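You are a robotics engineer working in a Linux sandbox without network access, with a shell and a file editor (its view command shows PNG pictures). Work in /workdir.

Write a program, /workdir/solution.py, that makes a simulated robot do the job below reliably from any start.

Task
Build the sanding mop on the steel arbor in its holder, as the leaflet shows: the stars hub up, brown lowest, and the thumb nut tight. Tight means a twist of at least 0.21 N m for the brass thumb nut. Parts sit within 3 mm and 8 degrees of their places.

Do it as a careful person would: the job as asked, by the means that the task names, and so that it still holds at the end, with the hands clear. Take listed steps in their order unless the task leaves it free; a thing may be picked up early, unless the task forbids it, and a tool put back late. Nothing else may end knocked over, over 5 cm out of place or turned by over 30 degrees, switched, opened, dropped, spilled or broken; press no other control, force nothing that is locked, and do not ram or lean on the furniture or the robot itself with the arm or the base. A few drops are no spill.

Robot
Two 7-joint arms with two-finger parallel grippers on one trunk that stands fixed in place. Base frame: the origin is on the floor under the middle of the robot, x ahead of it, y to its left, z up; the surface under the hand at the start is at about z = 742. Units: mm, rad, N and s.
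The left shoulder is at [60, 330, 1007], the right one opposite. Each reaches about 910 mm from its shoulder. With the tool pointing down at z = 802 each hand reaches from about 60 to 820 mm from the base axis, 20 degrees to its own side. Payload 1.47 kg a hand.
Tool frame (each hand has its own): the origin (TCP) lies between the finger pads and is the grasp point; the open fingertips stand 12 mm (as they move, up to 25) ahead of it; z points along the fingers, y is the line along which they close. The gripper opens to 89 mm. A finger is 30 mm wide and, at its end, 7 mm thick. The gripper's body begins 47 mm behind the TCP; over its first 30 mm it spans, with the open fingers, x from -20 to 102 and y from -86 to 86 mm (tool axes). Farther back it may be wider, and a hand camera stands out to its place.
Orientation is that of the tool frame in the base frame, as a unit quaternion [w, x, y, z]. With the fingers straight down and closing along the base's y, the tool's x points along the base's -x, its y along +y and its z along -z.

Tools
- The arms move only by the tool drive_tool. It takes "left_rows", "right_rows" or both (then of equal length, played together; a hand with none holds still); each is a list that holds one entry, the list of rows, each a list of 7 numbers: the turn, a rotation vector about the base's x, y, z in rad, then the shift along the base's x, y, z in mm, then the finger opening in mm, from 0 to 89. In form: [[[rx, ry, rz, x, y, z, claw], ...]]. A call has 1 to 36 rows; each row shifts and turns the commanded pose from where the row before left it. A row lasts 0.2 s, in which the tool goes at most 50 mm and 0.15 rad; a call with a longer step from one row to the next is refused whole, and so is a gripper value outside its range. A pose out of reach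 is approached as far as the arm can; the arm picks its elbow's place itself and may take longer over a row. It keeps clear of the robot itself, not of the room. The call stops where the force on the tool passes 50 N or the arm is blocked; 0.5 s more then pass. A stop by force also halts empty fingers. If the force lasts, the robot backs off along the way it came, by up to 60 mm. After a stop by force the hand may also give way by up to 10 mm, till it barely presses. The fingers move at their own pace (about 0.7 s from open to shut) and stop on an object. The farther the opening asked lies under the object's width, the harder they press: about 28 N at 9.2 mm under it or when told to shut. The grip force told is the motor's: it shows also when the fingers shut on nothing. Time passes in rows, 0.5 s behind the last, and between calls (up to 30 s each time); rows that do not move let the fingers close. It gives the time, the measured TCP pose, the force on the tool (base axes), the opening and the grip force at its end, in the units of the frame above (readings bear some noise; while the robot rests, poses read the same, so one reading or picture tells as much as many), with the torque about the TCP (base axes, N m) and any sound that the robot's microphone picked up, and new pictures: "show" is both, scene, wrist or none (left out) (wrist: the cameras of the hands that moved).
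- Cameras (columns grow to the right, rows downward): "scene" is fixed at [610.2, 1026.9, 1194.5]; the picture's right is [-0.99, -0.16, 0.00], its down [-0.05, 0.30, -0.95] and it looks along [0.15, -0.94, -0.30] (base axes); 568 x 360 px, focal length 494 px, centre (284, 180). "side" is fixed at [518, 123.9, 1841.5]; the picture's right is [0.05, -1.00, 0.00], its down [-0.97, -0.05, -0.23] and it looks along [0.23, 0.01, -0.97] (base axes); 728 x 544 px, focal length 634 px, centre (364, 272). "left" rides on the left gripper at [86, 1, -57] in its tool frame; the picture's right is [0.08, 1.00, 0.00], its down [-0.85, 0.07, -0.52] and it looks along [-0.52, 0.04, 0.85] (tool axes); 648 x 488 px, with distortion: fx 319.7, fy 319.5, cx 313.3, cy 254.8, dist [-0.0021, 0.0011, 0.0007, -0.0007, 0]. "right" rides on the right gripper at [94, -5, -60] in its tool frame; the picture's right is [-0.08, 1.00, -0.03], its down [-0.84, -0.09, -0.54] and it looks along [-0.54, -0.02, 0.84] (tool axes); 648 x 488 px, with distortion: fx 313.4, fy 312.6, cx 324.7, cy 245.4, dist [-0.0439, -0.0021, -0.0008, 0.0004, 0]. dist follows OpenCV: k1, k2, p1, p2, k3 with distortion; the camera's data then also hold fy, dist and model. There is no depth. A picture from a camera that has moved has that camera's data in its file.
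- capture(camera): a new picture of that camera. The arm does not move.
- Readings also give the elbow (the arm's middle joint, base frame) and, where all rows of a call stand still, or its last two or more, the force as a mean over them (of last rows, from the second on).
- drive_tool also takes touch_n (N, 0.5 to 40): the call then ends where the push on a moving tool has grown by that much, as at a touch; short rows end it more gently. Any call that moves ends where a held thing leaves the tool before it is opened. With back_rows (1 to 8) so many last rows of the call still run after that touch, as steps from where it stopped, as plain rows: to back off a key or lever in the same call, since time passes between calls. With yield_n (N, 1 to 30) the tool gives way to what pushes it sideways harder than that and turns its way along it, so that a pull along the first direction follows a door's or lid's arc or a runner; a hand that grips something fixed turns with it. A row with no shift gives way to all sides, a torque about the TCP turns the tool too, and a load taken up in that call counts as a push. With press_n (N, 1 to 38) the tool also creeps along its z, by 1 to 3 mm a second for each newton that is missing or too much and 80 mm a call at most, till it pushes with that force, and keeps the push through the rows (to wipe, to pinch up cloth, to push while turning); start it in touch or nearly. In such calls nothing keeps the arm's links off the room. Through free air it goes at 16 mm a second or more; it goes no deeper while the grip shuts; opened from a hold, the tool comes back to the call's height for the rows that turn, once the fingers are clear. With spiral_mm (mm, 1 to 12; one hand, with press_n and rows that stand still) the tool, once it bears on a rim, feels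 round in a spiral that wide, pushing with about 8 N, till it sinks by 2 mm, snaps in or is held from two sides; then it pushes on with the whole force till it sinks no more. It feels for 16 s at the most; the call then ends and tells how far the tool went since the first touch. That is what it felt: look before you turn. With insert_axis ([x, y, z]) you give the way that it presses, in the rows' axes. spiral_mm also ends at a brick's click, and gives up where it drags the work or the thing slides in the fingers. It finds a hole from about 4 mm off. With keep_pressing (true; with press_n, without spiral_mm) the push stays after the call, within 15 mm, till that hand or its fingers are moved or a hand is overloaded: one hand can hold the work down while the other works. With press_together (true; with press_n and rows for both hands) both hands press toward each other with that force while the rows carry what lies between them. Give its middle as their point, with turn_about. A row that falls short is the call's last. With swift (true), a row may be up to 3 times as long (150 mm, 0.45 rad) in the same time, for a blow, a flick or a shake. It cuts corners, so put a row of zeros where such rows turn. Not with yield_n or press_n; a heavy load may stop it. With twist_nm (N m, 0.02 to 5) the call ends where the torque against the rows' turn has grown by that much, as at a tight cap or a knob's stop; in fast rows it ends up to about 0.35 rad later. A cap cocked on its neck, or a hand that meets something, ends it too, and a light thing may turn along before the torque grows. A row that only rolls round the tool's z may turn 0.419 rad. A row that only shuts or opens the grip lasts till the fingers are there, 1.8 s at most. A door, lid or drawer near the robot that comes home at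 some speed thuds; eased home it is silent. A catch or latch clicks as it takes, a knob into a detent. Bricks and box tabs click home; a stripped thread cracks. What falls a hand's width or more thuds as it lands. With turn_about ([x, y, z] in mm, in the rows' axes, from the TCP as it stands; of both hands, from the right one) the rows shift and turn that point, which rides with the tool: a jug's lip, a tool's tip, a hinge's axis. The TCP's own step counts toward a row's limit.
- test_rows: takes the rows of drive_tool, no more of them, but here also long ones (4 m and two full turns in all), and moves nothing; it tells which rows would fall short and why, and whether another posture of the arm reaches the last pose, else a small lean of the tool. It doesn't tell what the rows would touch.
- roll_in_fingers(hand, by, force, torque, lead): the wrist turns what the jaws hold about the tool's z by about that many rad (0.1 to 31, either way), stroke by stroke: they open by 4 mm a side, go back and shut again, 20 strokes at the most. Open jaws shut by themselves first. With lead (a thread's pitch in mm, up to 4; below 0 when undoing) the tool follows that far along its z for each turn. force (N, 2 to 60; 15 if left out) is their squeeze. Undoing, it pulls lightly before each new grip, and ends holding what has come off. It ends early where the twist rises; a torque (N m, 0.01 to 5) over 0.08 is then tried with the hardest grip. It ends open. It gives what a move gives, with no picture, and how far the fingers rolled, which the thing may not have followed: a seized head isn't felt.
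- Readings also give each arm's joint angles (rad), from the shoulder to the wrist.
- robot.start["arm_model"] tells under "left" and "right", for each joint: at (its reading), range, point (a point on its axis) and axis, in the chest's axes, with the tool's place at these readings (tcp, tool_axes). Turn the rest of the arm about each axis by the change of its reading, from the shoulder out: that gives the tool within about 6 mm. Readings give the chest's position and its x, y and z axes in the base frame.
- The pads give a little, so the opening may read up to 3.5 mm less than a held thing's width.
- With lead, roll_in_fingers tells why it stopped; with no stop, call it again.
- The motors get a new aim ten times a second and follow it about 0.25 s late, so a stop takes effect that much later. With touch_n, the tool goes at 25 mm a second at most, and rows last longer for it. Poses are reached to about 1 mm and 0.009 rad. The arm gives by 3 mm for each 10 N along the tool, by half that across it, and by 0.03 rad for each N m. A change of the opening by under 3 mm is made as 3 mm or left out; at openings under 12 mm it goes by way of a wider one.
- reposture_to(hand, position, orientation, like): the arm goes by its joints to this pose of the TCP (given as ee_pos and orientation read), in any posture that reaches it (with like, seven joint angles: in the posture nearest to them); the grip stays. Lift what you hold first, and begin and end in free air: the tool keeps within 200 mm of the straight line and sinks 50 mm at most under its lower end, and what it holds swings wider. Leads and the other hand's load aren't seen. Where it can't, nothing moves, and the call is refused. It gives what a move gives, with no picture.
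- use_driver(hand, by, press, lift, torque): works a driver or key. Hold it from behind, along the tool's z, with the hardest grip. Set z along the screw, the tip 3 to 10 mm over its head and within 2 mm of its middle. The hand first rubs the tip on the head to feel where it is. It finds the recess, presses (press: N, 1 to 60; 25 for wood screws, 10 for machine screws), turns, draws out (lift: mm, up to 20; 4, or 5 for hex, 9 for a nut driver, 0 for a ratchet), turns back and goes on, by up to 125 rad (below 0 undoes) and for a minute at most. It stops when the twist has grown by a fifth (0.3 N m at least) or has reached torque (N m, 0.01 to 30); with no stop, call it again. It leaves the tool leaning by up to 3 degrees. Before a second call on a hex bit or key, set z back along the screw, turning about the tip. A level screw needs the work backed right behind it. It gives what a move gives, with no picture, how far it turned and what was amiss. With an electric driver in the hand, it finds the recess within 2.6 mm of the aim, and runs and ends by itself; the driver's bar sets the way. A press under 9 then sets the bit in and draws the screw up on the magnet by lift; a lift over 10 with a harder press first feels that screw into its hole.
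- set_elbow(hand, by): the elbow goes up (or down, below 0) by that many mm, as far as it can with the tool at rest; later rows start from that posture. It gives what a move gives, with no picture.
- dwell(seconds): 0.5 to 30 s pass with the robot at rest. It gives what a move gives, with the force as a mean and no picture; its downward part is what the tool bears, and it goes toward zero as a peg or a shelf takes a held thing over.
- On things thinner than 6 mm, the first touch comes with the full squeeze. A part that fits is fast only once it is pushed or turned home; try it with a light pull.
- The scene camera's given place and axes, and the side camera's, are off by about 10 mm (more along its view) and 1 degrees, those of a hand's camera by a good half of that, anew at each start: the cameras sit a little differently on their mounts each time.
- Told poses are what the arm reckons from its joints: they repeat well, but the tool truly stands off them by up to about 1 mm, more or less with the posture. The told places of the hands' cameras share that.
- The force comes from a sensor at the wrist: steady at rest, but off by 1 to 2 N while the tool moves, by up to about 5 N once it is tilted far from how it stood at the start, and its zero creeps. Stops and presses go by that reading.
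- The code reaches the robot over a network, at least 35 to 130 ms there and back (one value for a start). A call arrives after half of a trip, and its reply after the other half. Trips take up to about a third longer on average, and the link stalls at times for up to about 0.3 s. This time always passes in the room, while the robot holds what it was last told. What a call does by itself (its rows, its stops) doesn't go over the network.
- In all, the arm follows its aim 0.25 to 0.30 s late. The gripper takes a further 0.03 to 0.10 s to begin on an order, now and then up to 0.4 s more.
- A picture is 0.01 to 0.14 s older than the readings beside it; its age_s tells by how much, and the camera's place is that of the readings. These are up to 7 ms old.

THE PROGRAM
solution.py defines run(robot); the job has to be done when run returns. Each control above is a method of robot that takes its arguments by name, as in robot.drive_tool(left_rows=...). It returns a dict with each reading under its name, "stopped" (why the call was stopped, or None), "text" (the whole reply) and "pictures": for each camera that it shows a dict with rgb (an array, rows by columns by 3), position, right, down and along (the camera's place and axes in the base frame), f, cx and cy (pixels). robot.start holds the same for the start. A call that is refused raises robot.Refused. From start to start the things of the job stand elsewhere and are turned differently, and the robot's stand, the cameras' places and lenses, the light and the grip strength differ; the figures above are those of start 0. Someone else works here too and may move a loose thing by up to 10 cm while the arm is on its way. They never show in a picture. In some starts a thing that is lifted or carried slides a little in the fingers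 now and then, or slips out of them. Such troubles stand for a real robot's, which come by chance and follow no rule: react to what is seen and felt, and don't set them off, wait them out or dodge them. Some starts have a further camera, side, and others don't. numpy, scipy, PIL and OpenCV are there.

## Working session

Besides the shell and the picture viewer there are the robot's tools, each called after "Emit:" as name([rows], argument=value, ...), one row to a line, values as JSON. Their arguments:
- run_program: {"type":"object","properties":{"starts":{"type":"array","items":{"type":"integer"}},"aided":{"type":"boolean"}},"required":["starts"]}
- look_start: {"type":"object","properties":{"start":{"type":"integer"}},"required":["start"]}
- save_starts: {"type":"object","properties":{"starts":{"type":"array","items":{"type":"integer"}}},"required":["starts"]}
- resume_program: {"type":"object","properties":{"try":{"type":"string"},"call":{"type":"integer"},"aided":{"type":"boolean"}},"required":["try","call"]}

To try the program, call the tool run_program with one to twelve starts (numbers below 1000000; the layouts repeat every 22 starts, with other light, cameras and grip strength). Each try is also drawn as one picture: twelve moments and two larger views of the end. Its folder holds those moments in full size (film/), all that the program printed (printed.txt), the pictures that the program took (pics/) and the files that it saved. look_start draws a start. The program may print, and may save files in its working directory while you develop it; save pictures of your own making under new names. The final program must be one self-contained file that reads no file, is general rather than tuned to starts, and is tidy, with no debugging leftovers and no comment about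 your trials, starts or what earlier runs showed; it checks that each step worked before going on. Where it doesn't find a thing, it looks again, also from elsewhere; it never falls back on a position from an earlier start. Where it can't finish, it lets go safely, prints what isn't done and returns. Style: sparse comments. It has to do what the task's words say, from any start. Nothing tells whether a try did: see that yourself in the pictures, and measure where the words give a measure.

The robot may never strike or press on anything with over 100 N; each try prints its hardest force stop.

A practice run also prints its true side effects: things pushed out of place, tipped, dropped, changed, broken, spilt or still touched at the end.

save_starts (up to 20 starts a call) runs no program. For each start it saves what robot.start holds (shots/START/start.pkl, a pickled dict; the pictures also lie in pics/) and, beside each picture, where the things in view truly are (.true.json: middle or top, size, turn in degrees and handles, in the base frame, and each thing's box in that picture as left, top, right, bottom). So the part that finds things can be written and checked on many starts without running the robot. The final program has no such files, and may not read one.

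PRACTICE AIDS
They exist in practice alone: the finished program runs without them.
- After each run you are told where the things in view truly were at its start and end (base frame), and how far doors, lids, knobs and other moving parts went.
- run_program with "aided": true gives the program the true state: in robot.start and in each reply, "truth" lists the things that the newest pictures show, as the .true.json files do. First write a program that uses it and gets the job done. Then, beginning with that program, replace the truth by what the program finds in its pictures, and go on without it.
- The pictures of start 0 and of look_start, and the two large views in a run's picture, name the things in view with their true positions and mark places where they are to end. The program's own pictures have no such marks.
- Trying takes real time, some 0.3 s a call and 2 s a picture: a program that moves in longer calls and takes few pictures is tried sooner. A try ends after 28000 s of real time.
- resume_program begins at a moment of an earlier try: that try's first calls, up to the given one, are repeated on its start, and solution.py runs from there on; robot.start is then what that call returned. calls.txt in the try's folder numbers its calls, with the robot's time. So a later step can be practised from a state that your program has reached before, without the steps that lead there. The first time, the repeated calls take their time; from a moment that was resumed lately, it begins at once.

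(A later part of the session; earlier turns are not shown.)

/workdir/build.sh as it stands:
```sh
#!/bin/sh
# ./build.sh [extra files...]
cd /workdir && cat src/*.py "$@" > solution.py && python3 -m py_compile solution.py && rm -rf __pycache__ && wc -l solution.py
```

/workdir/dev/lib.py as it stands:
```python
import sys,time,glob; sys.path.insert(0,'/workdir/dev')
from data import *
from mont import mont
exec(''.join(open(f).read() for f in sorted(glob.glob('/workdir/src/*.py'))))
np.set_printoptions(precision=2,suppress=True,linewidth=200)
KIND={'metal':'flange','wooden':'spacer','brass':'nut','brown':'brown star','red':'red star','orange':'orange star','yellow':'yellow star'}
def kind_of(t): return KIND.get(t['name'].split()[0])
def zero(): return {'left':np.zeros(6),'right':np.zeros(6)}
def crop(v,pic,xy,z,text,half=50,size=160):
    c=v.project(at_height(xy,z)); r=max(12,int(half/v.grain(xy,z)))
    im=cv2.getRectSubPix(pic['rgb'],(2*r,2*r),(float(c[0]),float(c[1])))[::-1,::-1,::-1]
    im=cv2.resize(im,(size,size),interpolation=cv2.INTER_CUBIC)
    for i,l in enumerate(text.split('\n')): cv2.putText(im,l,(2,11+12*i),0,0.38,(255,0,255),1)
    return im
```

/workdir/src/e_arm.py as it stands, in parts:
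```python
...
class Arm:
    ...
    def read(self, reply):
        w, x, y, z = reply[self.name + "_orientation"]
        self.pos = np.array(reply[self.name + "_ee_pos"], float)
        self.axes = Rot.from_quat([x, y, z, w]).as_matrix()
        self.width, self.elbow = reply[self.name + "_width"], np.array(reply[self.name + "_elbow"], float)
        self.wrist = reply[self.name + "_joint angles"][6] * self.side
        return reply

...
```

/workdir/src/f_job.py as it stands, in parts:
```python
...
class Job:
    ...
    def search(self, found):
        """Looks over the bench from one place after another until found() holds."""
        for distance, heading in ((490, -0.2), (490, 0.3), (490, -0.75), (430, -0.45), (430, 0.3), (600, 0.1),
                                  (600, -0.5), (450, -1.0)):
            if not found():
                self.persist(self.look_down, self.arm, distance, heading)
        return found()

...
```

```bash
cd /workdir && grep -n -e "> pick" -e '> put_down' -e make_room -e '!!' runs/020_start2021/log.txt | cut -c1-150; grep -v -e capture runs/020_start2021/log.txt | tail -22 | cut -c1-230; echo; grep -n -B22 -A14 "50 N" runs/020_start2017/log.txt | grep -v -e capture -e true_cam | cut -c1-330
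```

```text
44:> make_room (wall 35)
47:  > pick <flange [649.02 101.06] n5> G(left r0.24 l0.00 room16.9) (wall 35)
75:  > pick <brown star [535.1   -2.55] n7> G(left r0.00 l0.00 room60.4) (wall 57)
103:  > pick <spacer [852.62 273.32] n5> G(left r0.24 l0.42 room6.7) (wall 80)
114:  > put_down (wall 88)
126:  > pick <spacer [602.32 172.09] n1> G(left r0.00 l0.00 room32.0) (wall 102)
154:  > pick <red star [805.57 -87.59] n2> G(left r0.24 l0.80 room36.5) (wall 131)
165:  > put_down (wall 138)
177:  > pick <red star [601.68 126.67] n1> G(left r0.00 l0.00 room41.3) (wall 152)
206:  > pick <spacer [667.84 385.45] n11> G(left r0.00 l0.00 room19.5) (wall 185)
234:  > pick <orange star [814.52 365.6 ] n10> G(left r0.00 l0.30 room18.8) (wall 222)
245:  > put_down (wall 228)
253:  > pick <orange star [616.03 381.31] n1> G(left r0.00 l0.00 room35.5) (wall 236)
281:  > pick <spacer [582.57 266.34] n23> G(left r0.72 l0.00 room25.0) (wall 274)
309:  > pick <yellow star [760.72 491.42] n10> G(left r0.00 l0.15 room125.9) (wall 310)
320:  > put_down (wall 317)
328:  > pick <yellow star [617.09 381.75] n1> G(left r0.00 l0.00 room47.6) (wall 328)
356:  > pick <flange [835.79 109.24] n14> G(left r0.48 l0.54 room26.5) (wall 356)
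367:  > put_down (wall 363)
375:  > pick <flange [616.18 126.37] n1> G(left r0.00 l0.00 room29.8) (wall 372)
405:  !! take Stuck the hands can't get at the nut
   = true_cameras -> None top 729.81 [ 3.65 -1.66 -8.87  1.11 -8.08 -9.92 -0.    0.    0.    0.    0.    0.  ] arbor [735.61 246.83] wood 0.16
   > seize G(left r0.00 l0.00 room29.8) Lie([616.  126.3 729.8] [0. 0. 1.]) 2 (wall 378)
    #219 l 334.0 d [ -0.1  -0.2 -44.9] c 52 {'touch_n': 5} -> [616.0, 126.8, 755.0] F [0.5, 0.7, 0.3] w 51.7 0.1 j7 -0.1 ex 262 el -31 
    #220 l 335.0 d [0. 0. 0.] c 28  -> [616.0, 127.0, 755.0] F [0.5, 0.9, 0.2] w 38.1 25.7 j7 -0.1 ex 262 el -31 
   = offset_in_hand flange 25.19 -> [-0.35  0.71] 
 > thread 8 (wall 381)
  #222 l 337.2 d [  0.    0.  177.8] c 28  -> [615.9, 126.9, 932.5] F [0.3, 0.5, -0.3] w 38.1 26.1 j7 -0.1 ex 214 el -24 
  #223 l 338.9 d [119.7 120.1   0.1] c 28  -> [735.4, 246.9, 932.4] F [0.1, 0.3, 0.2] w 38.1 26.4 j7 -0.1 ex 310 el -22 
  = offset_in_hand flange 25.19 -> [-0.55  0.62] 
  #225 l 340.3 d [  0.6  -0.1 -15.6] c 28 {'touch_n': 4} -> [736.6, 246.3, 916.8] F [0.9, 0.3, 0.2] w 38.1 25.8 j7 -0.1 ex 310 el -23 
  #226 l 343.3 d [ -0.2   0.2 -16.9] c 28 {'touch_n': 3} -> [736.7, 246.1, 900.2] F [0.7, 0.3, -0.2] w 38.1 25.9 j7 -0.1 ex 310 el -25 
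  #227 l 344.7 d [  0.    0.  -15.1] c 28 {'touch_n': 6} -> [736.7, 246.6, 886.4] F [-0.1, 0.7, 1.8] w 38.1 26.0 j7 -0.1 ex 311 el -25 
  #228 l 345.9 d [0. 0. 0.] c 62  -> [736.5, 246.5, 885.2] F [0.1, 0.2, 0.3] w 61.9 0.0 j7 -0.1 ex 311 el -25 
 > sees_on_arbor flange 132 (wall 415)
  #229 l 346.8 d [ 0.   0.  47.4] c 62  -> [735.9, 246.7, 932.4] F [0.6, 0.0, -0.3] w 61.9 0.1 j7 -0.1 ex 310 el -21 
 = sees_on_arbor -> True 
> fit 9 (wall 416)
 > take nut (wall 416)
  !! take Stuck the hands can't get at the nut
> finish (wall 417)
 #231 l 349.7 d [-303.2  178.7  167.4] c 62  -> [432.8, 425.0, 1099.2] F [0.1, 0.4, 0.4] w 61.9 0.1 j7 0.1 ex 12 el 49 
END (wall 418)

63-  = offset_in_hand flange 25.92 -> [-1.1   0.22] 
64-  #27 l 52.2 d [  1.    0.2 -15. ] c 28 {'touch_n': 4} -> [558.0, 443.7, 926.3] F [0.2, -0.2, -0.2] w 36.8 22.6 j7 0.1 ex 153 el 34 
65-  #28 l 55.2 d [  0.2  -0.2 -16.8] c 28 {'touch_n': 3} -> [558.8, 444.0, 909.2] F [0.4, -0.2, -0.3] w 36.8 22.4 j7 0.1 ex 157 el 42 
66-  #29 l 58.6 d [  0.    0.  -55.7] c 28 {'touch_n': 6} -> [558.7, 443.5, 853.7] F [0.1, -0.1, -0.4] w 36.8 22.7 j7 0.2 ex 176 el 53 
67-  #30 l 59.8 d [0. 0. 0.] c 62  -> [558.7, 443.4, 853.6] F [0.1, -0.5, 0.2] w 62.1 0.1 j7 0.2 ex 176 el 53 
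68- > sees_on_arbor flange 43 (wall 61)
69-  #31 l 61.1 d [ 0.   0.  88.1] c 62  -> [558.7, 443.0, 941.7] F [0.3, 0.0, -0.1] w 62.1 0.1 j7 0.1 ex 150 el 32 
71- = sees_on_arbor -> True 
72-> fit 1 (wall 62)
73- > take brown star (wall 62)
74-  > pick <brown star [479.7  239.06] n6> G(left r0.00 l0.00 room36.6) (wall 62)
75-   #33 l 63.0 d [ -79.  -204.2    0. ] c 41  -> [478.9, 239.4, 941.1] F [0.1, 0.0, -0.3] w 41.2 0.0 j7 -0.1 ex 75 el -38 
77-   = note . -> {br[479, 239] or[387, 591] sp[569, 304]} 
78-   #35 l 65.5 d [   0.1   -0.1 -132.7] c 41  -> [479.3, 239.4, 808.3] F [0.5, -0.1, 0.3] w 41.2 0.1 j7 0.2 ex 159 el 46 
80-   = note . -> {br[480, 240] sp[570, 305]} 
82-   > seize G(left r0.00 l0.00 room36.6) Lie([479.8 239.9 739.2] [0. 0. 1.]) 2 (wall 66)
83-    #37 l 68.0 d [  0.4   0.7 -39.9] c 41 {'touch_n': 5} -> [479.1, 239.9, 768.2] F [0.0, -0.5, 0.2] w 41.2 0.1 j7 0.3 ex 193 el 71 
84:    #38 l 68.9 d [0. 0. 0.] c 17  -> [480.6, 239.4, 769.1] F [0.3, 0.0, 0.0] w 26.7 24.3 j7 0.3 ex 193 el 71 stops so far: 1, the hardest at 50 N | stopped in row 1 (left hand): the force on the tool passed its limit at 50 N (the readings are from after the stop); the commanded pose is now the measured one
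86-   = offset_in_hand brown star 29.93 -> [0.86 0.42] 
87- > thread 1 (wall 69)
88:  #40 l 69.8 d [  0.    0.  173.1] c 17  -> [480.5, 239.7, 820.3] F [0.0, -0.3, 0.0] w 17.1 0.1 j7 0.2 ex 152 el 42 stops so far: 1, the hardest at 50 N | stopped in row 3 (left hand): the held thing left the tool; the commanded pose is now the measured one
89-  !! thread Again the brown star slipped out of the fingers
90- > sees_on_arbor brown star 53 (wall 70)
91:  #41 l 71.4 d [  0.    0.  121.9] c 17  -> [480.4, 239.1, 943.0] F [0.2, -0.4, 0.4] w 17.1 0.1 j7 -0.1 ex 76 el -37 stops so far: 1, the hardest at 50 N
92:  #42 l 73.2 d [ 76.9 203.5  -0.3] c 51  -> [557.5, 443.3, 942.3] F [0.4, -0.5, -0.1] w 51.3 0.0 j7 0.1 ex 148 el 36 stops so far: 1, the hardest at 50 N
94- = sees_on_arbor -> False 
95-> fit 1 (wall 73)
96- > take brown star (wall 73)
97-  > retrieve brown star [480.5 239.7] (wall 73)
98:   #44 l 76.5 d [ -94.2 -125.3   96.9] c 89  -> [463.2, 318.0, 1039.1] F [0.1, 0.0, -0.4] w 88.7 0.0 j7 2.0 ex 64 el -74 stops so far: 1, the hardest at 50 N
100-   = note . -> {re[691, 208] br[481, 239] nu[683, 449] sp[572, 516] sp[570, 305] fl[549, 623] sp[491, 592]} 
101:   #46 l 78.0 d [0 0 0] c 0 {'hand': 'left', 'by': 250} -> [463.3, 317.7, 1039.0] F [-0.1, -0.1, -0.1] w 88.7 0.2 j7 2.0 ex 65 el -48 stops so far: 1, the hardest at 50 N
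102:   #47 l 81.9 d [ 95.5 -95.    0. ] c 89  -> [558.7, 222.6, 1039.4] F [0.1, 0.2, -0.4] w 88.7 0.0 j7 -0.1 ex 79 el -17 stops so far: 1, the hardest at 50 N
104-   = note . -> {re[691, 209] or[386, 593] br[481, 239] sp[570, 305] nu[683, 449] fl[549, 623] sp[572, 516] sp[492, 592]} 
105:   #49 l 86.2 d [-126.1  -47.2   -0.1] c 89  -> [432.2, 175.6, 1039.5] F [0.2, -0.1, -0.2] w 88.7 0.1 j7 -2.2 ex 64 el -13 stops so far: 1, the hardest at 50 N
107-   = note . -> {re[690, 208] or[386, 592] br[481, 239] nu[683, 448] sp[570, 305]} 
109-   = fallen [.,.,.] brown star [480.5 239.7] [] -> Lie([481.1 239.3 739.6] [0.   0.01 1.  ]) 
110-  > pick <brown star [481.05 239.18] n3> G(left r0.00 l0.00 room35.5) (wall 85)
111:   #51 l 93.2 d [ 48.6  63.6 -97. ] c 41  -> [481.4, 239.1, 941.7] F [-0.1, -0.2, -0.3] w 41.2 0.2 j7 -0.1 ex 78 el -20 stops so far: 1, the hardest at 50 N
113-   = note . -> {br[481, 239] or[387, 591] sp[570, 305]} 
114:   #53 l 95.5 d [  -0.2    0.1 -132.8] c 41  -> [480.7, 238.9, 809.0] F [0.0, -0.3, -0.3] w 41.2 0.0 j7 0.1 ex 157 el 31 stops so far: 1, the hardest at 50 N
116-   = note . -> {br[481, 239] sp[569, 305]} 
118-   > seize G(left r0.00 l0.00 room35.5) Lie([480.8 239.3 739.3] [0. 0. 1.]) 2 (wall 91)
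119:    #55 l 98.2 d [ -0.1   0.2 -40.4] c 41 {'touch_n': 5} -> [481.1, 240.0, 768.5] F [0.0, -0.1, -0.1] w 41.2 0.3 j7 0.2 ex 189 el 48 stops so far: 1, the hardest at 50 N
120:    #56 l 99.2 d [0. 0. 0.] c 17  -> [481.3, 239.7, 769.3] F [-0.3, 0.0, 3.0] w 26.4 24.0 j7 0.2 ex 188 el 48 stops so far: 1, the hardest at 50 N
122-   = offset_in_hand brown star 30.01 -> [0.13 0.  ] 
123- > thread 1 (wall 94)
124:  #58 l 101.3 d [  0.    0.  173.4] c 17  -> [480.5, 239.3, 941.4] F [-0.1, 0.0, -0.5] w 26.4 22.7 j7 -0.1 ex 79 el -21 stops so far: 1, the hardest at 50 N
125:  #59 l 103.0 d [ 76.6 203.5   0.4] c 17  -> [558.0, 442.2, 943.0] F [-0.1, -0.4, -0.1] w 26.4 23.1 j7 0.1 ex 151 el 17 stops so far: 1, the hardest at 50 N
127-  = offset_in_hand brown star 30.01 -> [0.13 0.09] 
128:  #61 l 104.1 d [ -0.4   0.3 -11.3] c 17 {'touch_n': 4} -> [557.4, 442.9, 930.5] F [0.0, -0.4, -0.2] w 26.4 23.2 j7 0.1 ex 154 el 18 stops so far: 1, the hardest at 50 N
129:  #62 l 107.1 d [ -0.    0.  -16.7] c 17 {'touch_n': 3} -> [557.8, 443.0, 914.0] F [0.1, -0.4, -0.4] w 26.4 23.4 j7 0.1 ex 160 el 21 stops so far: 1, the hardest at 50 N
130:  #63 l 110.7 d [  0.    0.  -59.9] c 17 {'touch_n': 6} -> [556.9, 442.7, 854.3] F [-0.5, -0.2, 0.0] w 26.4 23.2 j7 0.1 ex 178 el 33 stops so far: 1, the hardest at 50 N
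131:  #64 l 111.9 d [0. 0. 0.] c 51  -> [556.9, 442.7, 854.2] F [0.1, -0.3, 0.2] w 50.8 0.0 j7 0.1 ex 178 el 33 stops so far: 1, the hardest at 50 N
132- > sees_on_arbor brown star 53 (wall 107)
133:  #65 l 113.3 d [ 0.  0. 88.] c 51  -> [556.7, 442.7, 941.8] F [0.1, -0.1, -0.5] w 50.8 0.1 j7 0.1 ex 150 el 18 stops so far: 1, the hardest at 50 N
135- = sees_on_arbor -> True 
136-> fit 2 (wall 108)
137- > take spacer (wall 108)
138-  > pick <spacer [572.06 515.69] n7> G(left r1.20 l0.00 room9.8) (wall 109)
139:   #67 l 116.0 d [15.1 72.9  0.2] c 54  -> [572.4, 516.1, 941.5] F [-0.2, -0.1, -0.4] w 53.6 0.1 j7 1.2 ex 176 el 16 stops so far: 1, the hardest at 50 N
141-   = note . -> {or[387, 592] nu[683, 448] fl[549, 622] sp[492, 591] sp[572, 515] sp[570, 304]} 
142:   #69 l 122.4 d [  -0.1   -0.2 -132.7] c 54 {'touch_n': 6} -> [572.0, 515.8, 810.2] F [0.0, -0.2, -0.1] w 53.6 0.0 j7 1.3 ex 216 el 26 stops so far: 1, the hardest at 50 N
144-   = note . -> {nu[683, 448] fl[549, 622] sp[572, 516] sp[492, 592]} 
146-   > seize G(left r1.20 l0.00 room9.8) Lie([572.  515.8 739.7] [0. 0. 1.]) 2 (wall 115)
147:    #71 l 125.3 d [ -0.    0.1 -45. ] c 54 {'touch_n': 5} -> [572.0, 515.9, 764.9] F [-0.2, -0.1, 0.2] w 53.6 0.0 j7 1.3 ex 233 el 28 stops so far: 1, the hardest at 50 N
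148:    #72 l 126.3 d [0. 0. 0.] c 30  -> [572.1, 515.9, 765.1] F [-0.1, -0.2, 0.5] w 39.7 25.2 j7 1.3 ex 233 el 28 stops so far: 1, the hardest at 50 N
150-   = offset_in_hand spacer 25.45 -> [-0.33  0.19] 
151:   #74 l 128.0 d [ 0.2  0.8 18. ] c 30  -> [572.0, 516.7, 782.8] F [0.1, -0.6, -0.9] w 39.7 24.6 j7 1.3 ex 225 el 30 stops so far: 1, the hardest at 50 N
152- > thread 2 (wall 119)
153:  #75 l 129.9 d [  0.    0.  159.8] c 30  -> [571.8, 516.3, 943.4] F [-0.2, -0.2, -0.3] w 39.7 25.2 j7 1.3 ex 175 el 17 stops so far: 1, the hardest at 50 N
154:  #76 l 132.6 d [-14.6 -73.6  -0.3] c 30  -> [557.9, 442.9, 942.6] F [-0.2, 0.0, -0.4] w 39.7 24.4 j7 0.1 ex 151 el 17 stops so far: 1, the hardest at 50 N
156-  = offset_in_hand spacer 25.45 -> [-0.47  0.22] 
157:  #78 l 133.8 d [  0.3   0.1 -15.5] c 30 {'touch_n': 4} -> [558.2, 442.9, 927.0] F [-0.1, 0.0, -0.1] w 39.7 25.4 j7 0.1 ex 155 el 19 stops so far: 1, the hardest at 50 N
158:  #79 l 136.8 d [ -0.1   0.1 -17. ] c 30 {'touch_n': 3} -> [558.2, 442.9, 910.0] F [0.1, -0.4, -0.4] w 39.7 25.0 j7 0.1 ex 160 el 25 stops so far: 1, the hardest at 50 N
159:  #80 l 140.2 d [  0.    0.  -55.4] c 30 {'touch_n': 6} -> [558.2, 443.0, 854.3] F [-0.3, -0.1, -0.2] w 39.7 25.0 j7 0.1 ex 180 el 34 stops so far: 1, the hardest at 50 N
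160:  #81 l 141.6 d [0. 0. 0.] c 64  -> [558.1, 443.0, 854.0] F [-0.1, -0.1, -0.2] w 63.5 0.0 j7 0.1 ex 180 el 34 stops so far: 1, the hardest at 50 N
161- > sees_on_arbor spacer 66 (wall 136)
162:  #82 l 143.0 d [ 0.   0.  88.3] c 64  -> [558.2, 443.0, 942.1] F [-0.1, -0.3, -0.5] w 63.5 0.0 j7 0.1 ex 152 el 20 stops so far: 1, the hardest at 50 N
164- = sees_on_arbor -> True 
165-> fit 3 (wall 138)
166- > take red star (wall 138)
167-  > pick <red star [690.83 208.03] n7> G(left r0.00 l0.00 room82.3) (wall 138)
168:   #84 l 145.8 d [ 132.7 -235.     0.2] c 41  -> [691.4, 208.4, 943.7] F [-0.2, -0.3, -0.2] w 40.9 0.1 j7 0.2 ex 285 el 50 stops so far: 1, the hardest at 50 N
170-   = note . -> {re[691, 208] or[387, 591] nu[683, 448] sp[570, 305]} 
171:   #86 l 149.0 d [  -0.2   -0.  -133.4] c 41  -> [691.3, 207.8, 808.8] F [0.0, -0.3, -0.4] w 40.9 0.1 j7 0.2 ex 308 el 65 stops so far: 1, the hardest at 50 N
173-   = note . -> {re[691, 208]} 
175-   > seize G(left r0.00 l0.00 room82.3) Lie([690.8 208.4 739.8] [0. 0. 1.]) 2 (wall 142)
176:    #88 l 151.7 d [ -0.2   0.4 -40. ] c 41 {'touch_n': 5} -> [691.1, 208.5, 769.6] F [-0.3, -0.1, 0.2] w 40.9 0.1 j7 0.2 ex 318 el 65 stops so far: 1, the hardest at 50 N
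177:    #89 l 153.4 d [0. 0. 0.] c 17  -> [691.1, 208.3, 770.2] F [0.0, 0.9, 2.1] w 26.7 26.0 j7 0.2 ex 318 el 65 stops so far: 1, the hardest at 50 N
179-   = offset_in_hand red star 30.39 -> [-0.87  0.26] 
180- > thread 3 (wall 145)
181:  #91 l 155.7 d [  0.    0.  173.1] c 17  -> [690.4, 208.0, 941.8] F [0.0, -0.3, -0.3] w 26.7 25.9 j7 0.2 ex 282 el 50 stops so far: 1, the hardest at 50 N
182:  #92 l 158.5 d [-133.4  234.7    0.4] c 17  -> [557.9, 442.6, 942.4] F [-0.2, -0.4, -0.4] w 26.7 25.9 j7 0.1 ex 152 el 20 stops so far: 1, the hardest at 50 N
184-  = offset_in_hand red star 30.39 -> [-1.26  0.2 ] 
185:  #94 l 160.3 d [  1.    0.4 -10.4] c 17 {'touch_n': 4} -> [558.6, 443.0, 932.4] F [0.1, -0.3, -0.2] w 26.7 25.8 j7 0.1 ex 155 el 21 stops so far: 1, the hardest at 50 N
186:  #95 l 163.3 d [  0.    0.1 -17.1] c 17 {'touch_n': 3} -> [558.3, 442.8, 915.7] F [-0.1, -0.2, -0.4] w 26.7 26.0 j7 0.1 ex 157 el 22 stops so far: 1, the hardest at 50 N
187:  #96 l 167.1 d [  0.    0.  -60.6] c 17 {'touch_n': 6} -> [558.3, 443.1, 855.0] F [-0.3, 0.0, -0.1] w 26.7 25.2 j7 0.1 ex 180 el 32 stops so far: 1, the hardest at 50 N
188:  #97 l 168.1 d [0. 0. 0.] c 51  -> [558.2, 443.1, 855.0] F [0.1, -0.3, 0.0] w 50.8 0.1 j7 0.1 ex 180 el 32 stops so far: 1, the hardest at 50 N
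189- > sees_on_arbor red star 75 (wall 167)
190:  #98 l 169.5 d [ 0.   0.  87.9] c 51  -> [558.3, 443.2, 943.4] F [-0.5, -0.3, -0.6] w 50.8 0.1 j7 0.1 ex 152 el 18 stops so far: 1, the hardest at 50 N
192- = sees_on_arbor -> True 
193-> fit 4 (wall 168)
194- > take spacer (wall 168)
195-  > pick <spacer [569.57 304.7 ] n16> G(left r0.00 l0.00 room19.5) (wall 168)
196:   #100 l 170.9 d [  11.2 -138.4   -0.2] c 54  -> [569.2, 304.3, 942.3] F [-0.2, 0.1, -0.5] w 53.9 0.0 j7 0.1 ex 159 el 28 stops so far: 1, the hardest at 50 N
198-   = note . -> {or[387, 591] nu[683, 448] sp[570, 305] sp[492, 591]} 
199:   #102 l 173.3 d [   0.1    0.2 -132.8] c 54  -> [569.2, 304.5, 810.0] F [0.0, -0.5, -0.1] w 53.9 0.1 j7 0.2 ex 212 el 52 stops so far: 1, the hardest at 50 N
201-   = note . -> {sp[569, 305]} 
203-   > seize G(left r0.00 l0.00 room19.5) Lie([569.5 304.9 739.8] [0. 0. 1.]) 2 (wall 172)
204:    #104 l 176.1 d [  0.    0.3 -45. ] c 54 {'touch_n': 5} -> [569.9, 304.5, 765.0] F [-0.3, -0.3, -0.4] w 53.9 0.2 j7 0.3 ex 237 el 59 stops so far: 1, the hardest at 50 N
< truncated lines 156-164 >
...x 180 el 36 stops so far: 1, the hardest at 50 N
216:  #113 l 189.4 d [0. 0. 0.] c 64  -> [559.1, 443.2, 854.3] F [0.0, -0.4, -0.3] w 64.1 0.0 j7 0.1 ex 180 el 36 stops so far: 1, the hardest at 50 N
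217- > sees_on_arbor spacer 88 (wall 206)
218:  #114 l 190.8 d [ 0.   0.  88.3] c 64  -> [558.7, 442.9, 942.6] F [-0.1, -0.3, -0.6] w 64.1 0.0 j7 0.1 ex 151 el 21 stops so far: 1, the hardest at 50 N
220- = sees_on_arbor -> True 
221-> fit 5 (wall 209)
222- > take orange star (wall 209)
223-  > pick <orange star [386.54 591.69] n14> G(left r0.00 l0.00 room41.8) (wall 209)
224:   #116 l 192.7 d [-172.3  148.6    0.1] c 41  -> [385.9, 591.5, 942.7] F [0.1, -0.5, -0.3] w 41.2 0.1 j7 -0.0 ex 73 el -9 stops so far: 1, the hardest at 50 N
226-   = note . -> {or[386, 592] sp[491, 591]} 
227:   #118 l 195.2 d [   0.2    0.1 -132.9] c 41  -> [386.9, 592.1, 810.0] F [0.4, -0.4, -0.5] w 41.2 0.0 j7 0.0 ex 121 el 6 stops so far: 1, the hardest at 50 N
229-   = note . -> {or[386, 591] sp[491, 591]} 
231-   > seize G(left r0.00 l0.00 room41.8) Lie([386.  591.5 739.8] [0. 0. 1.]) 2 (wall 214)
232:    #120 l 197.8 d [ -0.6  -0.4 -40.6] c 41 {'touch_n': 5} -> [385.3, 592.4, 769.2] F [0.1, -0.7, -0.5] w 41.2 0.1 j7 0.1 ex 138 el 16 stops so far: 1, the hardest at 50 N
233:    #121 l 198.8 d [0. 0. 0.] c 17  -> [385.3, 592.4, 769.2] F [-0.2, 0.0, -0.3] w 26.4 23.5 j7 0.1 ex 138 el 16 stops so far: 1, the hardest at 50 N
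235-   = offset_in_hand orange star 29.42 -> [0.1  0.27] 
236- > thread 5 (wall 217)
237:  #123 l 200.9 d [  0.    0.  173.5] c 17  -> [385.1, 591.5, 942.3] F [-0.2, -0.6, -0.6] w 26.4 24.1 j7 -0.0 ex 74 el -9 stops so far: 1, the hardest at 50 N
238:  #124 l 202.7 d [ 172.  -148.9    0.2] c 17  -> [557.6, 442.9, 942.8] F [0.2, 0.0, -0.5] w 26.4 23.9 j7 0.1 ex 151 el 18 stops so far: 1, the hardest at 50 N
240-  = offset_in_hand orange star 29.42 -> [0.01 0.21] 
241:  #126 l 203.8 d [ -0.1   0.  -11.6] c 17 {'touch_n': 4} -> [557.7, 442.7, 931.0] F [0.0, -0.1, -0.5] w 26.4 23.3 j7 0.1 ex 154 el 19 stops so far: 1, the hardest at 50 N
242:  #127 l 206.8 d [ -0.1   0.1 -16.9] c 17 {'touch_n': 3} -> [557.4, 442.8, 914.4] F [0.0, -0.5, -0.6] w 26.4 23.5 j7 0.1 ex 157 el 25 stops so far: 1, the hardest at 50 N
243:  #128 l 210.3 d [  0.    0.  -50.1] c 17 {'touch_n': 6} -> [557.2, 443.0, 866.2] F [-0.8, -0.5, 0.4] w 26.4 23.6 j7 0.1 ex 174 el 33 stops so far: 1, the hardest at 50 N | stopped in row 13 (left hand): the force on the tool changed by as much as was asked; the commanded pose now lies on the row's line, as far along as the 
244:  #129 l 211.5 d [0. 0. 0.] c 51  -> [557.2, 443.0, 866.2] F [0.0, -0.7, 0.0] w 50.5 0.1 j7 0.1 ex 174 el 33 stops so far: 1, the hardest at 50 N
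245- > sees_on_arbor orange star 97 (wall 249)
246:  #130 l 212.8 d [ 0.   0.  76.6] c 51  -> [557.3, 443.3, 942.4] F [-0.3, -0.4, -1.1] w 50.5 0.0 j7 0.1 ex 150 el 21 stops so far: 1, the hardest at 50 N
248- = sees_on_arbor -> True 
249-> fit 6 (wall 250)
250- > take spacer (wall 250)
251-  > pick <spacer [491.45 591.48] n13> G(left r0.00 l0.00 room31.8) (wall 250)
252:   #132 l 214.7 d [-65.8 148.4   0.2] c 54  -> [492.0, 591.5, 942.9] F [-0.1, -0.9, -0.2] w 53.6 0.0 j7 0.0 ex 134 el 11 stops so far: 1, the hardest at 50 N
254-   = note . -> {fl[549, 622] nu[683, 448] sp[491, 591]} 
255:   #134 l 217.1 d [  -0.2   -0.  -133. ] c 54  -> [492.1, 591.6, 809.6] F [-0.5, -0.6, -0.1] w 53.6 0.0 j7 0.1 ex 171 el 29 stops so far: 1, the hardest at 50 N
257-   = note . -> {fl[549, 622] sp[491, 591]} 
259-   > seize G(left r0.00 l0.00 room31.8) Lie([491.3 591.2 739.8] [0. 0. 1.]) 2 (wall 254)
260:    #136 l 219.9 d [ -0.4  -0.4 -44.9] c 54 {'touch_n': 5} -> [491.7, 591.4, 764.5] F [-0.3, -0.6, -0.4] w 53.6 0.1 j7 0.1 ex 190 el 33 stops so far: 1, the hardest at 50 N
261:    #137 l 221.1 d [0. 0. 0.] c 30  -> [491.8, 591.4, 764.7] F [0.0, -0.6, 0.4] w 39.1 24.0 j7 0.1 ex 190 el 32 stops so far: 1, the hardest at 50 N
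263-   = offset_in_hand spacer 24.92 -> [-0.88  0.29] 
264- > thread 6 (wall 257)
265:  #139 l 223.3 d [  0.    0.  178.1] c 30  -> [491.8, 591.1, 942.2] F [-0.2, -0.5, -0.6] w 39.1 24.4 j7 0.0 ex 133 el 11 stops so far: 1, the hardest at 50 N
266:  #140 l 224.9 d [  65.7 -148.3    0.2] c 30  -> [557.6, 442.9, 943.6] F [-0.1, -0.3, -0.6] w 39.1 24.4 j7 0.1 ex 151 el 18 stops so far: 1, the hardest at 50 N
268-  = offset_in_hand spacer 24.92 -> [-0.63  0.22] 
269:  #142 l 226.2 d [  0.5   0.2 -16.4] c 30 {'touch_n': 4} -> [557.9, 443.4, 925.7] F [0.0, -0.4, -0.5] w 39.1 23.5 j7 0.1 ex 156 el 20 stops so far: 1, the hardest at 50 N
270:  #143 l 229.2 d [  0.   -0.1 -16.6] c 30 {'touch_n': 3} -> [558.1, 443.4, 909.3] F [-0.2, -0.5, -0.4] w 39.1 24.5 j7 0.1 ex 159 el 26 stops so far: 1, the hardest at 50 N
271:  #144 l 231.8 d [  0.    0.  -36.8] c 30 {'touch_n': 6} -> [558.2, 443.7, 874.6] F [-1.0, -0.5, 2.8] w 39.1 24.3 j7 0.1 ex 172 el 33 stops so far: 1, the hardest at 50 N
272:  #145 l 233.0 d [0. 0. 0.] c 64  -> [558.4, 443.7, 872.6] F [-0.3, -0.6, -0.4] w 64.4 0.1 j7 0.1 ex 173 el 33 stops so far: 1, the hardest at 50 N
273- > sees_on_arbor spacer 110 (wall 289)
274:  #146 l 234.2 d [ 0.   0.  69.7] c 64  -> [558.0, 443.2, 942.5] F [0.0, -0.8, -0.7] w 64.4 0.1 j7 0.1 ex 152 el 21 stops so far: 1, the hardest at 50 N
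276- = sees_on_arbor -> True 
277-> fit 7 (wall 290)
278- > take yellow star (wall 290)
279-  > pick <yellow star [604.52 763.15] n2> G(left r0.00 l0.00 room77.6) (wall 290)
280:   #148 l 236.4 d [ 35.3 310.9   0.1] c 41  -> [593.0, 754.0, 943.5] F [-0.3, -0.6, -0.2] w 41.2 0.1 j7 0.1 ex 249 el 18 stops so far: 1, the hardest at 50 N
282-   = note . -> {ye[605, 764] nu[683, 448] fl[549, 622]} 
283:   #150 l 238.8 d [  11.5    9.3 -133.3] c 41  -> [605.0, 762.9, 809.8] F [-0.1, -0.8, 0.1] w 41.2 0.0 j7 0.1 ex 263 el 19 stops so far: 1, the hardest at 50 N
285-   = note . -> {ye[605, 763]} 
287-   > seize G(left r0.00 l0.00 room77.6) Lie([604.6 763.1 739.8] [0. 0. 1.]) 2 (wall 294)
288:    #152 l 241.5 d [ -0.2  -0.1 -40.5] c 41 {'touch_n': 5} -> [604.7, 763.5, 768.6] F [-0.2, -0.5, -0.2] w 41.2 0.0 j7 0.1 ex 267 el 20 stops so far: 1, the hardest at 50 N
289:    #153 l 242.5 d [0. 0. 0.] c 17  -> [604.8, 763.6, 768.9] F [0.0, -0.6, -0.2] w 26.7 24.3 j7 0.1 ex 267 el 20 stops so far: 1, the hardest at 50 N
291-   = offset_in_hand yellow star 29.14 -> [-0.06  0.13] 
292- > thread 7 (wall 297)
293:  #155 l 244.5 d [-11.3  -9.  173.8] c 17  -> [593.2, 753.9, 940.5] F [-0.1, -0.4, -1.3] w 26.7 24.4 j7 0.1 ex 251 el 16 stops so far: 1, the hardest at 50 N
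294:  #156 l 246.7 d [ -35.9 -311.2    0.9] c 17  -> [556.3, 442.9, 942.3] F [-0.3, -0.4, -0.9] w 26.7 24.4 j7 0.1 ex 150 el 20 stops so far: 1, the hardest at 50 N
296-  = offset_in_hand yellow star 29.14 -> [-0.24  0.02] 
297:  #158 l 247.8 d [  0.7   0.1 -11.7] c 17 {'touch_n': 4} -> [558.0, 442.1, 931.2] F [0.0, -0.9, -0.7] w 26.7 24.3 j7 0.1 ex 153 el 22 stops so far: 1, the hardest at 50 N
298:  #159 l 250.8 d [ -0.1   0.4 -17.1] c 17 {'touch_n': 3} -> [558.3, 442.8, 913.9] F [-0.2, -0.7, -0.4] w 26.7 23.9 j7 0.1 ex 159 el 25 stops so far: 1, the hardest at 50 N
299:  #160 l 252.8 d [  0.   0. -28.] c 17 {'touch_n': 6} -> [558.3, 443.2, 888.0] F [-1.4, -0.3, 2.3] w 26.7 24.1 j7 0.1 ex 167 el 28 stops so far: 1, the hardest at 50 N
300:  #161 l 253.8 d [0. 0. 0.] c 51  -> [558.1, 442.8, 886.8] F [-0.4, -0.4, -0.3] w 50.8 0.0 j7 0.1 ex 168 el 28 stops so far: 1, the hardest at 50 N
301- > sees_on_arbor yellow star 119 (wall 337)
302:  #162 l 254.9 d [ 0.  0. 56.] c 51  -> [557.7, 443.1, 942.9] F [-0.5, -0.4, -1.0] w 50.8 0.1 j7 0.1 ex 151 el 20 stops so far: 1, the hardest at 50 N
304- = sees_on_arbor -> True 
305-> fit 8 (wall 338)
306- > take flange (wall 338)
307-  > pick <flange [548.87 621.99] n13> G(left r0.00 l0.00 room62.5) (wall 338)
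308:   #164 l 256.6 d [ -9.1 179.   -0.1] c 52  -> [549.3, 621.7, 942.6] F [-0.2, -1.3, -0.5] w 50.8 0.1 j7 0.1 ex 177 el 27 stops so far: 1, the hardest at 50 N
310-   = note . -> {nu[683, 448] fl[549, 622]} 
311:   #166 l 259.0 d [  -0.2    0.2 -132.9] c 52  -> [549.3, 622.0, 810.4] F [0.0, -0.4, -0.2] w 50.8 0.0 j7 0.1 ex 208 el 32 stops so far: 1, the hardest at 50 N
313-   = note . -> {fl[549, 622]} 
315-   > seize G(left r0.00 l0.00 room62.5) Lie([548.8 622.3 739.7] [0. 0. 1.]) 2 (wall 342)
316:    #168 l 261.8 d [ -0.2   0.3 -45.1] c 52 {'touch_n': 5} -> [549.0, 621.9, 764.8] F [-0.3, -0.6, -0.5] w 50.8 0.0 j7 0.2 ex 220 el 38 stops so far: 1, the hardest at 50 N
317:    #169 l 262.8 d [0. 0. 0.] c 28  -> [548.8, 621.9, 764.8] F [0.0, -0.5, -0.4] w 36.8 22.2 j7 0.2 ex 219 el 39 stops so far: 1, the hardest at 50 N
319-   = offset_in_hand flange 25.06 -> [-0.35  0.18] 
320- > thread 8 (wall 345)
321:  #171 l 265.0 d [  0.    0.  177.9] c 28  -> [548.5, 621.4, 941.7] F [-0.1, -0.7, -1.4] w 36.8 22.5 j7 0.1 ex 177 el 23 stops so far: 1, the hardest at 50 N
322:  #172 l 266.6 d [   8.7 -178.8    0.4] c 28  -> [557.6, 443.4, 942.2] F [-0.4, -0.5, -1.3] w 36.8 22.7 j7 0.1 ex 151 el 19 stops so far: 1, the hardest at 50 N
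324-  = offset_in_hand flange 25.06 -> [-0.36  0.15] 
325:  #174 l 267.9 d [  0.3  -0.1 -15.7] c 28 {'touch_n': 4} -> [557.6, 443.0, 927.0] F [-0.3, -0.4, -0.7] w 36.8 23.1 j7 0.1 ex 155 el 20 stops so far: 1, the hardest at 50 N
326:  #175 l 270.9 d [  0.1   0.  -17.1] c 28 {'touch_n': 3} -> [558.0, 443.1, 909.9] F [-0.2, -0.9, -0.7] w 36.8 22.7 j7 0.1 ex 159 el 27 stops so far: 1, the hardest at 50 N
327:  #176 l 272.6 d [  0.   0. -15.] c 28 {'touch_n': 6} -> [558.6, 443.0, 896.4] F [-0.5, -0.6, -0.1] w 36.8 22.2 j7 0.1 ex 164 el 30 stops so far: 1, the hardest at 50 N | stopped in row 4 (left hand): the force on the tool changed by as much as was asked; the commanded pose now lies on the row's line, as far along as the too
328:  #177 l 273.8 d [0. 0. 0.] c 62  -> [558.7, 443.1, 896.5] F [-0.3, -0.9, -0.6] w 62.1 0.0 j7 0.1 ex 165 el 31 stops so far: 1, the hardest at 50 N
329- > sees_on_arbor flange 132 (wall 395)
330:  #178 l 274.8 d [ 0.   0.  46.3] c 62  -> [558.5, 443.0, 943.0] F [-0.2, -0.7, -0.6] w 62.1 0.1 j7 0.1 ex 150 el 21 stops so far: 1, the hardest at 50 N
332- = sees_on_arbor -> True 
333-> fit 9 (wall 396)
334- > take nut (wall 396)
335-  > pick <nut [682.99 448.1 ] n16> G(left r-1.20 l0.00 room14.0) (wall 396)
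336:   #180 l 277.2 d [124.4   5.1  -0.1] c 44  -> [683.1, 448.6, 942.8] F [-0.5, -0.7, -0.5] w 44.1 0.1 j7 -1.0 ex 258 el 55 stops so far: 1, the hardest at 50 N
338-   = note . -> {nu[683, 448]} 
339:   #182 l 279.8 d [  -0.1   -0.2 -133. ] c 44  -> [682.3, 447.8, 809.1] F [-0.5, -0.7, -0.6] w 44.1 0.0 j7 -0.9 ex 278 el 69 stops so far: 1, the hardest at 50 N
341-   = note . -> {nu[683, 448]} 
343-   > seize G(left r-1.20 l0.00 room14.0) Lie([682.9 448.4 739.7] [0. 0. 1.]) 2 (wall 400)
344:    #184 l 282.5 d [  0.2   0.4 -42.7] c 44 {'touch_n': 5} -> [682.6, 448.2, 766.9] F [-0.3, -0.6, -0.3] w 44.1 0.0 j7 -0.9 ex 288 el 70 stops so far: 1, the hardest at 50 N
345:    #185 l 283.7 d [0. 0. 0.] c 20  -> [682.4, 448.3, 766.9] F [-0.4, -0.6, -0.2] w 29.9 25.5 j7 -0.9 ex 287 el 72 stops so far: 1, the hardest at 50 N
347-   = offset_in_hand nut 27.16 -> [0.07 0.16] 
348- > thread 9 (wall 403)
349:  #187 l 285.9 d [  0.    0.  175.9] c 20  -> [681.9, 447.8, 942.7] F [-0.5, -0.5, -1.4] w 29.9 25.1 j7 -1.0 ex 256 el 57 stops so far: 1, the hardest at 50 N
350:  #188 l 288.5 d [-124.9   -5.1    0. ] c 20  -> [557.7, 443.4, 943.3] F [-0.5, -0.4, -1.4] w 29.9 25.2 j7 0.1 ex 152 el 19 stops so far: 1, the hardest at 50 N
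352-  = offset_in_hand nut 27.16 -> [0.07 0.23] 
353:  #190 l 289.7 d [ -0.2  -0.2 -14.1] c 20 {'touch_n': 4} -> [557.5, 442.9, 929.3] F [-0.4, -0.6, -1.2] w 29.9 25.8 j7 0.1 ex 154 el 21 stops so far: 1, the hardest at 50 N
354:  #191 l 292.5 d [ -0.1   0.  -17.2] c 20 {'touch_n': 3} -> [557.5, 443.0, 916.4] F [-0.5, -0.4, -0.4] w 29.6 25.4 j7 0.1 ex 157 el 23 stops so far: 1, the hardest at 50 N | stopped in row 11 (left hand): the force on the tool changed by as much as was asked; the commanded pose now lies on the row's line, as far along as the
355:  #192 l 293.7 d [0. 0. 0.] c 20 {'press_n': 5} -> [558.2, 443.2, 916.3] F [-1.3, -0.7, 4.3] w 29.6 24.9 j7 0.1 ex 157 el 23 stops so far: 1, the hardest at 50 N
356- > tighten (wall 456)
357:  #193 l 357.9 d [0 0 0] c 0 {'hand': 'left', 'by': 31, 'lead': 1.25, 'torque': 0.3} -> [557.3, 442.1, 913.2] F [-0.3, -0.6, -0.4] w 44.7 0.1 j7 -3.1 ex 159 el 17 stops so far: 1, the hardest at 50 N | fingers rolled: 19.024 | strokes: 7
358:  #194 l 358.7 d [ 0.1  0.9 -0.2] c 45 {'touch_n': 4} -> [557.3, 442.1, 913.2] F [-0.1, -0.6, -0.2] w 44.7 0.0 j7 -3.1 ex 159 el 17 stops so far: 1, the hardest at 50 N
359:  #195 l 420.1 d [0 0 0] c 0 {'hand': 'left', 'by': 31, 'lead': 1.25, 'torque': 0.3} -> [556.7, 442.8, 909.7] F [-0.6, -0.5, -0.5] w 45.2 0.0 j7 -2.7 ex 162 el 8 stops so far: 1, the hardest at 50 N | fingers rolled: 15.359 | strokes: 6
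360:  #196 l 420.9 d [0.7 0.2 0.2] c 45 {'touch_n': 4} -> [557.0, 443.9, 909.8] F [-0.6, -0.4, -0.4] w 45.2 0.0 j7 -2.7 ex 164 el 9 stops so far: 1, the hardest at 50 N
361:  #197 l 455.8 d [0 0 0] c 0 {'hand': 'left', 'by': 31, 'lead': 1.25, 'torque': 0.3} -> [557.9, 444.2, 909.1] F [-0.4, -0.1, -0.5] w 44.7 0.1 j7 0.3 ex 165 el -5 stops so far: 1, the hardest at 50 N | fingers rolled: 3.613 | strokes: 4 | stopped: the twist at the wrist rose to the torque asked for
362:  #198 l 456.6 d [-0.5 -1.2  0.6] c 45 {'touch_n': 4} -> [557.3, 443.6, 910.2] F [-0.5, -0.2, -0.4] w 44.7 0.0 j7 0.3 ex 166 el -5 stops so far: 1, the hardest at 50 N
363:  #199 l 469.8 d [0 0 0] c 0 {'hand': 'left', 'by': 31, 'lead': 1.25, 'torque': 0.25} -> [557.4, 443.4, 910.1] F [-0.2, -0.4, -0.2] w 45.2 0.1 j7 -0.1 ex 166 el -3 stops so far: 1, the hardest at 50 N | fingers rolled: 0.14 | strokes: 2 | stopped: the twist at the wrist rose to the torque asked for
364-  > feels_seated 9 (wall 1281)
365:   #200 l 470.8 d [ 0.   0.  32.6] c 45  -> [557.5, 443.6, 943.0] F [-0.2, -0.1, -0.7] w 45.5 0.0 j7 -0.1 ex 156 el -3 stops so far: 1, the hardest at 50 N
366:   #201 l 471.6 d [-0.  -0.5 -0.1] c 18  -> [556.8, 442.9, 943.2] F [-0.6, -0.2, -0.3] w 18.3 0.1 j7 -0.0 ex 154 el -3 stops so far: 1, the hardest at 50 N
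367:   #202 l 476.4 d [  0.2   0.  -30.3] c 18 {'touch_n': 6} -> [557.8, 443.0, 919.1] F [-0.7, -0.1, 0.3] w 18.3 0.0 j7 -0.0 ex 163 el -3 stops so far: 1, the hardest at 50 N | stopped in row 21 (left hand): the force on the tool changed by as much as was asked; the commanded pose now lies on the row's line, as far along as the
368:   #203 l 477.3 d [ 0.   0.  23.6] c 18  -> [557.0, 443.1, 942.1] F [-0.5, -0.2, -0.3] w 18.3 0.0 j7 -0.0 ex 156 el -3 stops so far: 1, the hardest at 50 N
369-  = feels_seated -> True 
370-> finish (wall 1296)
371: #204 l 479.1 d [-124.4  -17.8  157.5] c 18  -> [432.5, 425.3, 1100.5] F [-0.6, 0.0, -0.2] w 18.3 0.1 j7 0.0 ex 18 el 8 stops so far: 1, the hardest at 50 N
372-END (wall 1297)
```

```bash
cd /workdir && cat dev/t_cover.py | head -50; grep -m3 -A3 "> measure_arbor" runs/020_start2021/log.txt | head -0; cat > dev/spike.py <<'EOF'


def run(robot):
    h = "left"
    for claw in (38, 35, 32, 29, 26, 17):
        r = robot.drive_tool(left_rows=[[[0, 0, 0, 0, 0, 0, claw]]], show="wrist" if claw in (38, 17) else "none")
        print(claw, r[h + "_ee_pos"], r[h + "_force"], r[h + "_torque"], r[h + "_width"], r[h + "_gripper_force"], r["stopped"], [(t["centre"], t["tilt"], t["foot_top_z"]) for t in r.get("truth") or [] if "brown" in t["name"]])
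EOF
./build.sh dev/spike.py
```

```text
from lib import *
class R: pass
def job_for(s):
    r=R(); r.start=start(s); j=Job(r); b=j.bench
    b.top=742; b.outside=np.full(b.clear.shape,-200.0)
    return j
if __name__=='__main__':
  j=job_for(12); b=j.bench
  for arbor in ([560,250],[700,250]):
    b.arbor=np.array(arbor,float); b.holder=Block(b.arbor,0.2,1)
    rows={}
    for kind,built in (('flange',0),('spacer',2),('spacer',6),('nut',9),('yellow star',7)):
        b.built=built; t=time.time()
        for dx in np.arange(130,-131,-20):
            line=''
            for dy in np.arange(130,-131,-20):
                xy=b.arbor+[dx,dy]
                q=np.abs(np.array([dx,dy])@turned(0.2))-40
                if np.linalg.norm(np.maximum(q,0))<SHAPES[kind].radius: line+=' '; continue
                xy=b.flat_at(xy); g=j.plan(kind,xy) or j.plan(kind,xy,None,[j.arm,j.helper],LEANS)
                line+='X' if not g else 'R' if g.arm is j.helper else '.' if not g.lean else '-' if g.lean<0 else str(int(g.lean*10))
            rows.setdefault(dx,[]).append(line)
    print(arbor)
    for dx in rows: print(' | '.join(rows[dx]))
1162 solution.py
```

Emit:
resume_program(try="020_start2017", call=37, aided=true)

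```text
start 2017: the program ran to its end; ended at 75 s after 6 calls; force stops 0; side effects: mop star0 is still touched; picture: runs/021_start2017/film.png
truly, at the start (base frame, mm): metal flange middle [392.0, 469.0, 745.0], turned -144.0 degrees; brown sanding star middle [480.0, 240.0, 747.0], turned 115.0 degrees; wooden spacer middle [492.0, 592.0, 745.0], turned -130.0 degrees; red sanding star middle [691.0, 209.0, 747.0], turned -157.0 degrees; wooden spacer middle [572.0, 516.0, 745.0], turned 96.0 degrees; orange sanding star middle [386.0, 593.0, 747.0], turned -100.0 degrees; wooden spacer middle [570.0, 305.0, 745.0], turned 165.0 degrees; yellow sanding star middle [605.0, 764.0, 747.0], turned 9.0 degrees; metal flange middle [549.0, 623.0, 745.0], turned -104.0 degrees; brass thumb nut middle [683.0, 449.0, 746.0], turned 147.0 degrees; steel arbor middle [557.0, 444.0, 821.0], turned -81.0 degrees
truly, at the end (base frame, mm): metal flange middle [557.0, 444.0, 788.0], turned -145.0 degrees; brown sanding star middle [481.0, 241.0, 747.0], turned 115.0 degrees; wooden spacer middle [492.0, 592.0, 745.0], turned -130.0 degrees; red sanding star middle [691.0, 209.0, 747.0], turned -157.0 degrees; wooden spacer middle [572.0, 516.0, 745.0], turned 96.0 degrees; orange sanding star middle [386.0, 593.0, 747.0], turned -100.0 degrees; wooden spacer middle [570.0, 305.0, 745.0], turned 165.0 degrees; yellow sanding star middle [605.0, 764.0, 747.0], turned 9.0 degrees; metal flange middle [549.0, 623.0, 745.0], turned -104.0 degrees; brass thumb nut middle [683.0, 449.0, 746.0], turned 147.0 degrees; steel arbor middle [557.0, 444.0, 821.0], turned -81.0 degrees
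38 [479.7, 239.5, 768.5] [-0.1, -0.3, 0.9] [-0.01, 0.02, 0.0] 38.0 0.6 None [([481.0, 240.0, 747.0], 0, [740.0, 753.0])]
35 [479.3, 240.3, 768.8] [0.1, 0.0, 0.3] [0.0, 0.01, 0.01] 35.1 0.1 None [([481.0, 241.0, 747.0], 0, [740.0, 753.0])]
32 [479.2, 240.2, 769.1] [0.4, -0.1, -0.1] [0.01, 0.05, 0.0] 32.5 0.1 None [([481.0, 242.0, 747.0], 0, [740.0, 753.0])]
29 [479.5, 240.3, 769.2] [-0.2, 0.0, 2.2] [0.02, 0.04, 0.0] 29.3 0.1 None [([481.0, 241.0, 747.0], 0, [740.0, 753.0])]
26 [479.6, 240.2, 769.3] [-0.6, 0.1, 3.2] [-0.08, 0.03, -0.02] 26.7 11.0 None [([481.0, 241.0, 747.0], 0, [740.0, 753.0])]
17 [479.6, 240.2, 769.3] [-0.4, -0.1, 2.5] [0.15, 0.0, 0.06] 26.7 26.6 None [([481.0, 241.0, 747.0], 0, [740.0, 753.0])]
```

```bash
cd /workdir && cat > dev/t_close.py <<'EOF'
import re,glob,sys,numpy as np
rows={}
for f in sorted(sum([glob.glob(f'runs/{p}_start*/log.txt') for p in sys.argv[1:]],[])):
    L=open(f).read().split('\n')
    for i,l in enumerate(L):
        if '> seize' in l and '#' in L[i+2] and 'd [0. 0. 0.]' in L[i+2]:
            lean=float(re.search(r' l(-?[\d.]+) room',l).group(1))
            def g(s):
                m=re.search(r' c (\d+) .*-> \[(.*?)\] F \[(.*?)\]',s); return int(m.group(1)),np.array(eval(m.group(2))),np.array(eval(m.group(3)))
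            c0,p0,f0=g(L[i+1]); c1,p1,f1=g(L[i+2])
            rows.setdefault((c1,lean!=0),[]).append((f1[2]-f0[2],p1[2]-p0[2],'stopped' in L[i+1]))
for k in sorted(rows):
    a=np.array(rows[k]); print(k,len(a),'dFz pct50/90/max',np.percentile(a[:,0],[50,75,90,100]).round(1),'dz',np.percentile(a[:,1],[50,90,100]).round(1),'touched',a[:,2].sum())
EOF
python3 dev/t_close.py 015 020; grep -h -B3 "slid in the" runs/0{10,15,20}_start*/log.txt | grep -e offset_in | cut -c1-100; for f in $(grep -l "slid in the" runs/0{10,15,20}_start*/log.txt); do grep -B12 "slid in the" $f | grep offset_in | cut -c1-100; done
```

```text
(17, False) 97 dFz pct50/90/max [0.2 0.8 1.9 3.2] dz [0.2 1.1 1.5] touched 2.0
(17, True) 14 dFz pct50/90/max [0.6 1.3 1.7 2.9] dz [0.3 1.4 1.4] touched 0.0
(20, False) 26 dFz pct50/90/max [0.1 0.2 0.3 0.7] dz [0.  0.3 1.1] touched 0.0
(20, True) 2 dFz pct50/90/max [0.2 0.2 0.3 0.3] dz [0.1 0.1 0.1] touched 0.0
(28, False) 47 dFz pct50/90/max [0.2 0.6 2.1 3.5] dz [0.1 0.9 2.2] touched 1.0
(28, True) 2 dFz pct50/90/max [1.1 1.5 1.7 1.9] dz [0.8 1.2 1.3] touched 0.0
(30, False) 73 dFz pct50/90/max [0.2 0.6 2.1 3.2] dz [0.2 0.9 1.4] touched 0.0
(30, True) 9 dFz pct50/90/max [0.1 1.  1.8 2.8] dz [0.  1.3 1.5] touched 0.0
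  = offset_in_hand spacer 25.16 -> None 
  = offset_in_hand brown star 29.62 -> [-2.21  0.01] 
  = offset_in_hand spacer 25.44 -> None 
  = offset_in_hand yellow star 29.08 -> [2.73 0.48] 
  = offset_in_hand spacer 25.64 -> None 
   = offset_in_hand spacer 25.16 -> [-0.25 -0.52] 
  = offset_in_hand spacer 25.16 -> None 
   = offset_in_hand brown star 29.62 -> [-1.02  0.18] 
  = offset_in_hand brown star 29.62 -> [-2.21  0.01] 
   = offset_in_hand spacer 25.44 -> [-1.56  0.01] 
  = offset_in_hand spacer 25.44 -> None 
   = offset_in_hand yellow star 29.08 -> [-0.29  0.74] 
  = offset_in_hand yellow star 29.08 -> [2.73 0.48] 
   = offset_in_hand spacer 25.64 -> [ 0.7  -0.05] 
  = offset_in_hand spacer 25.64 -> None 
```

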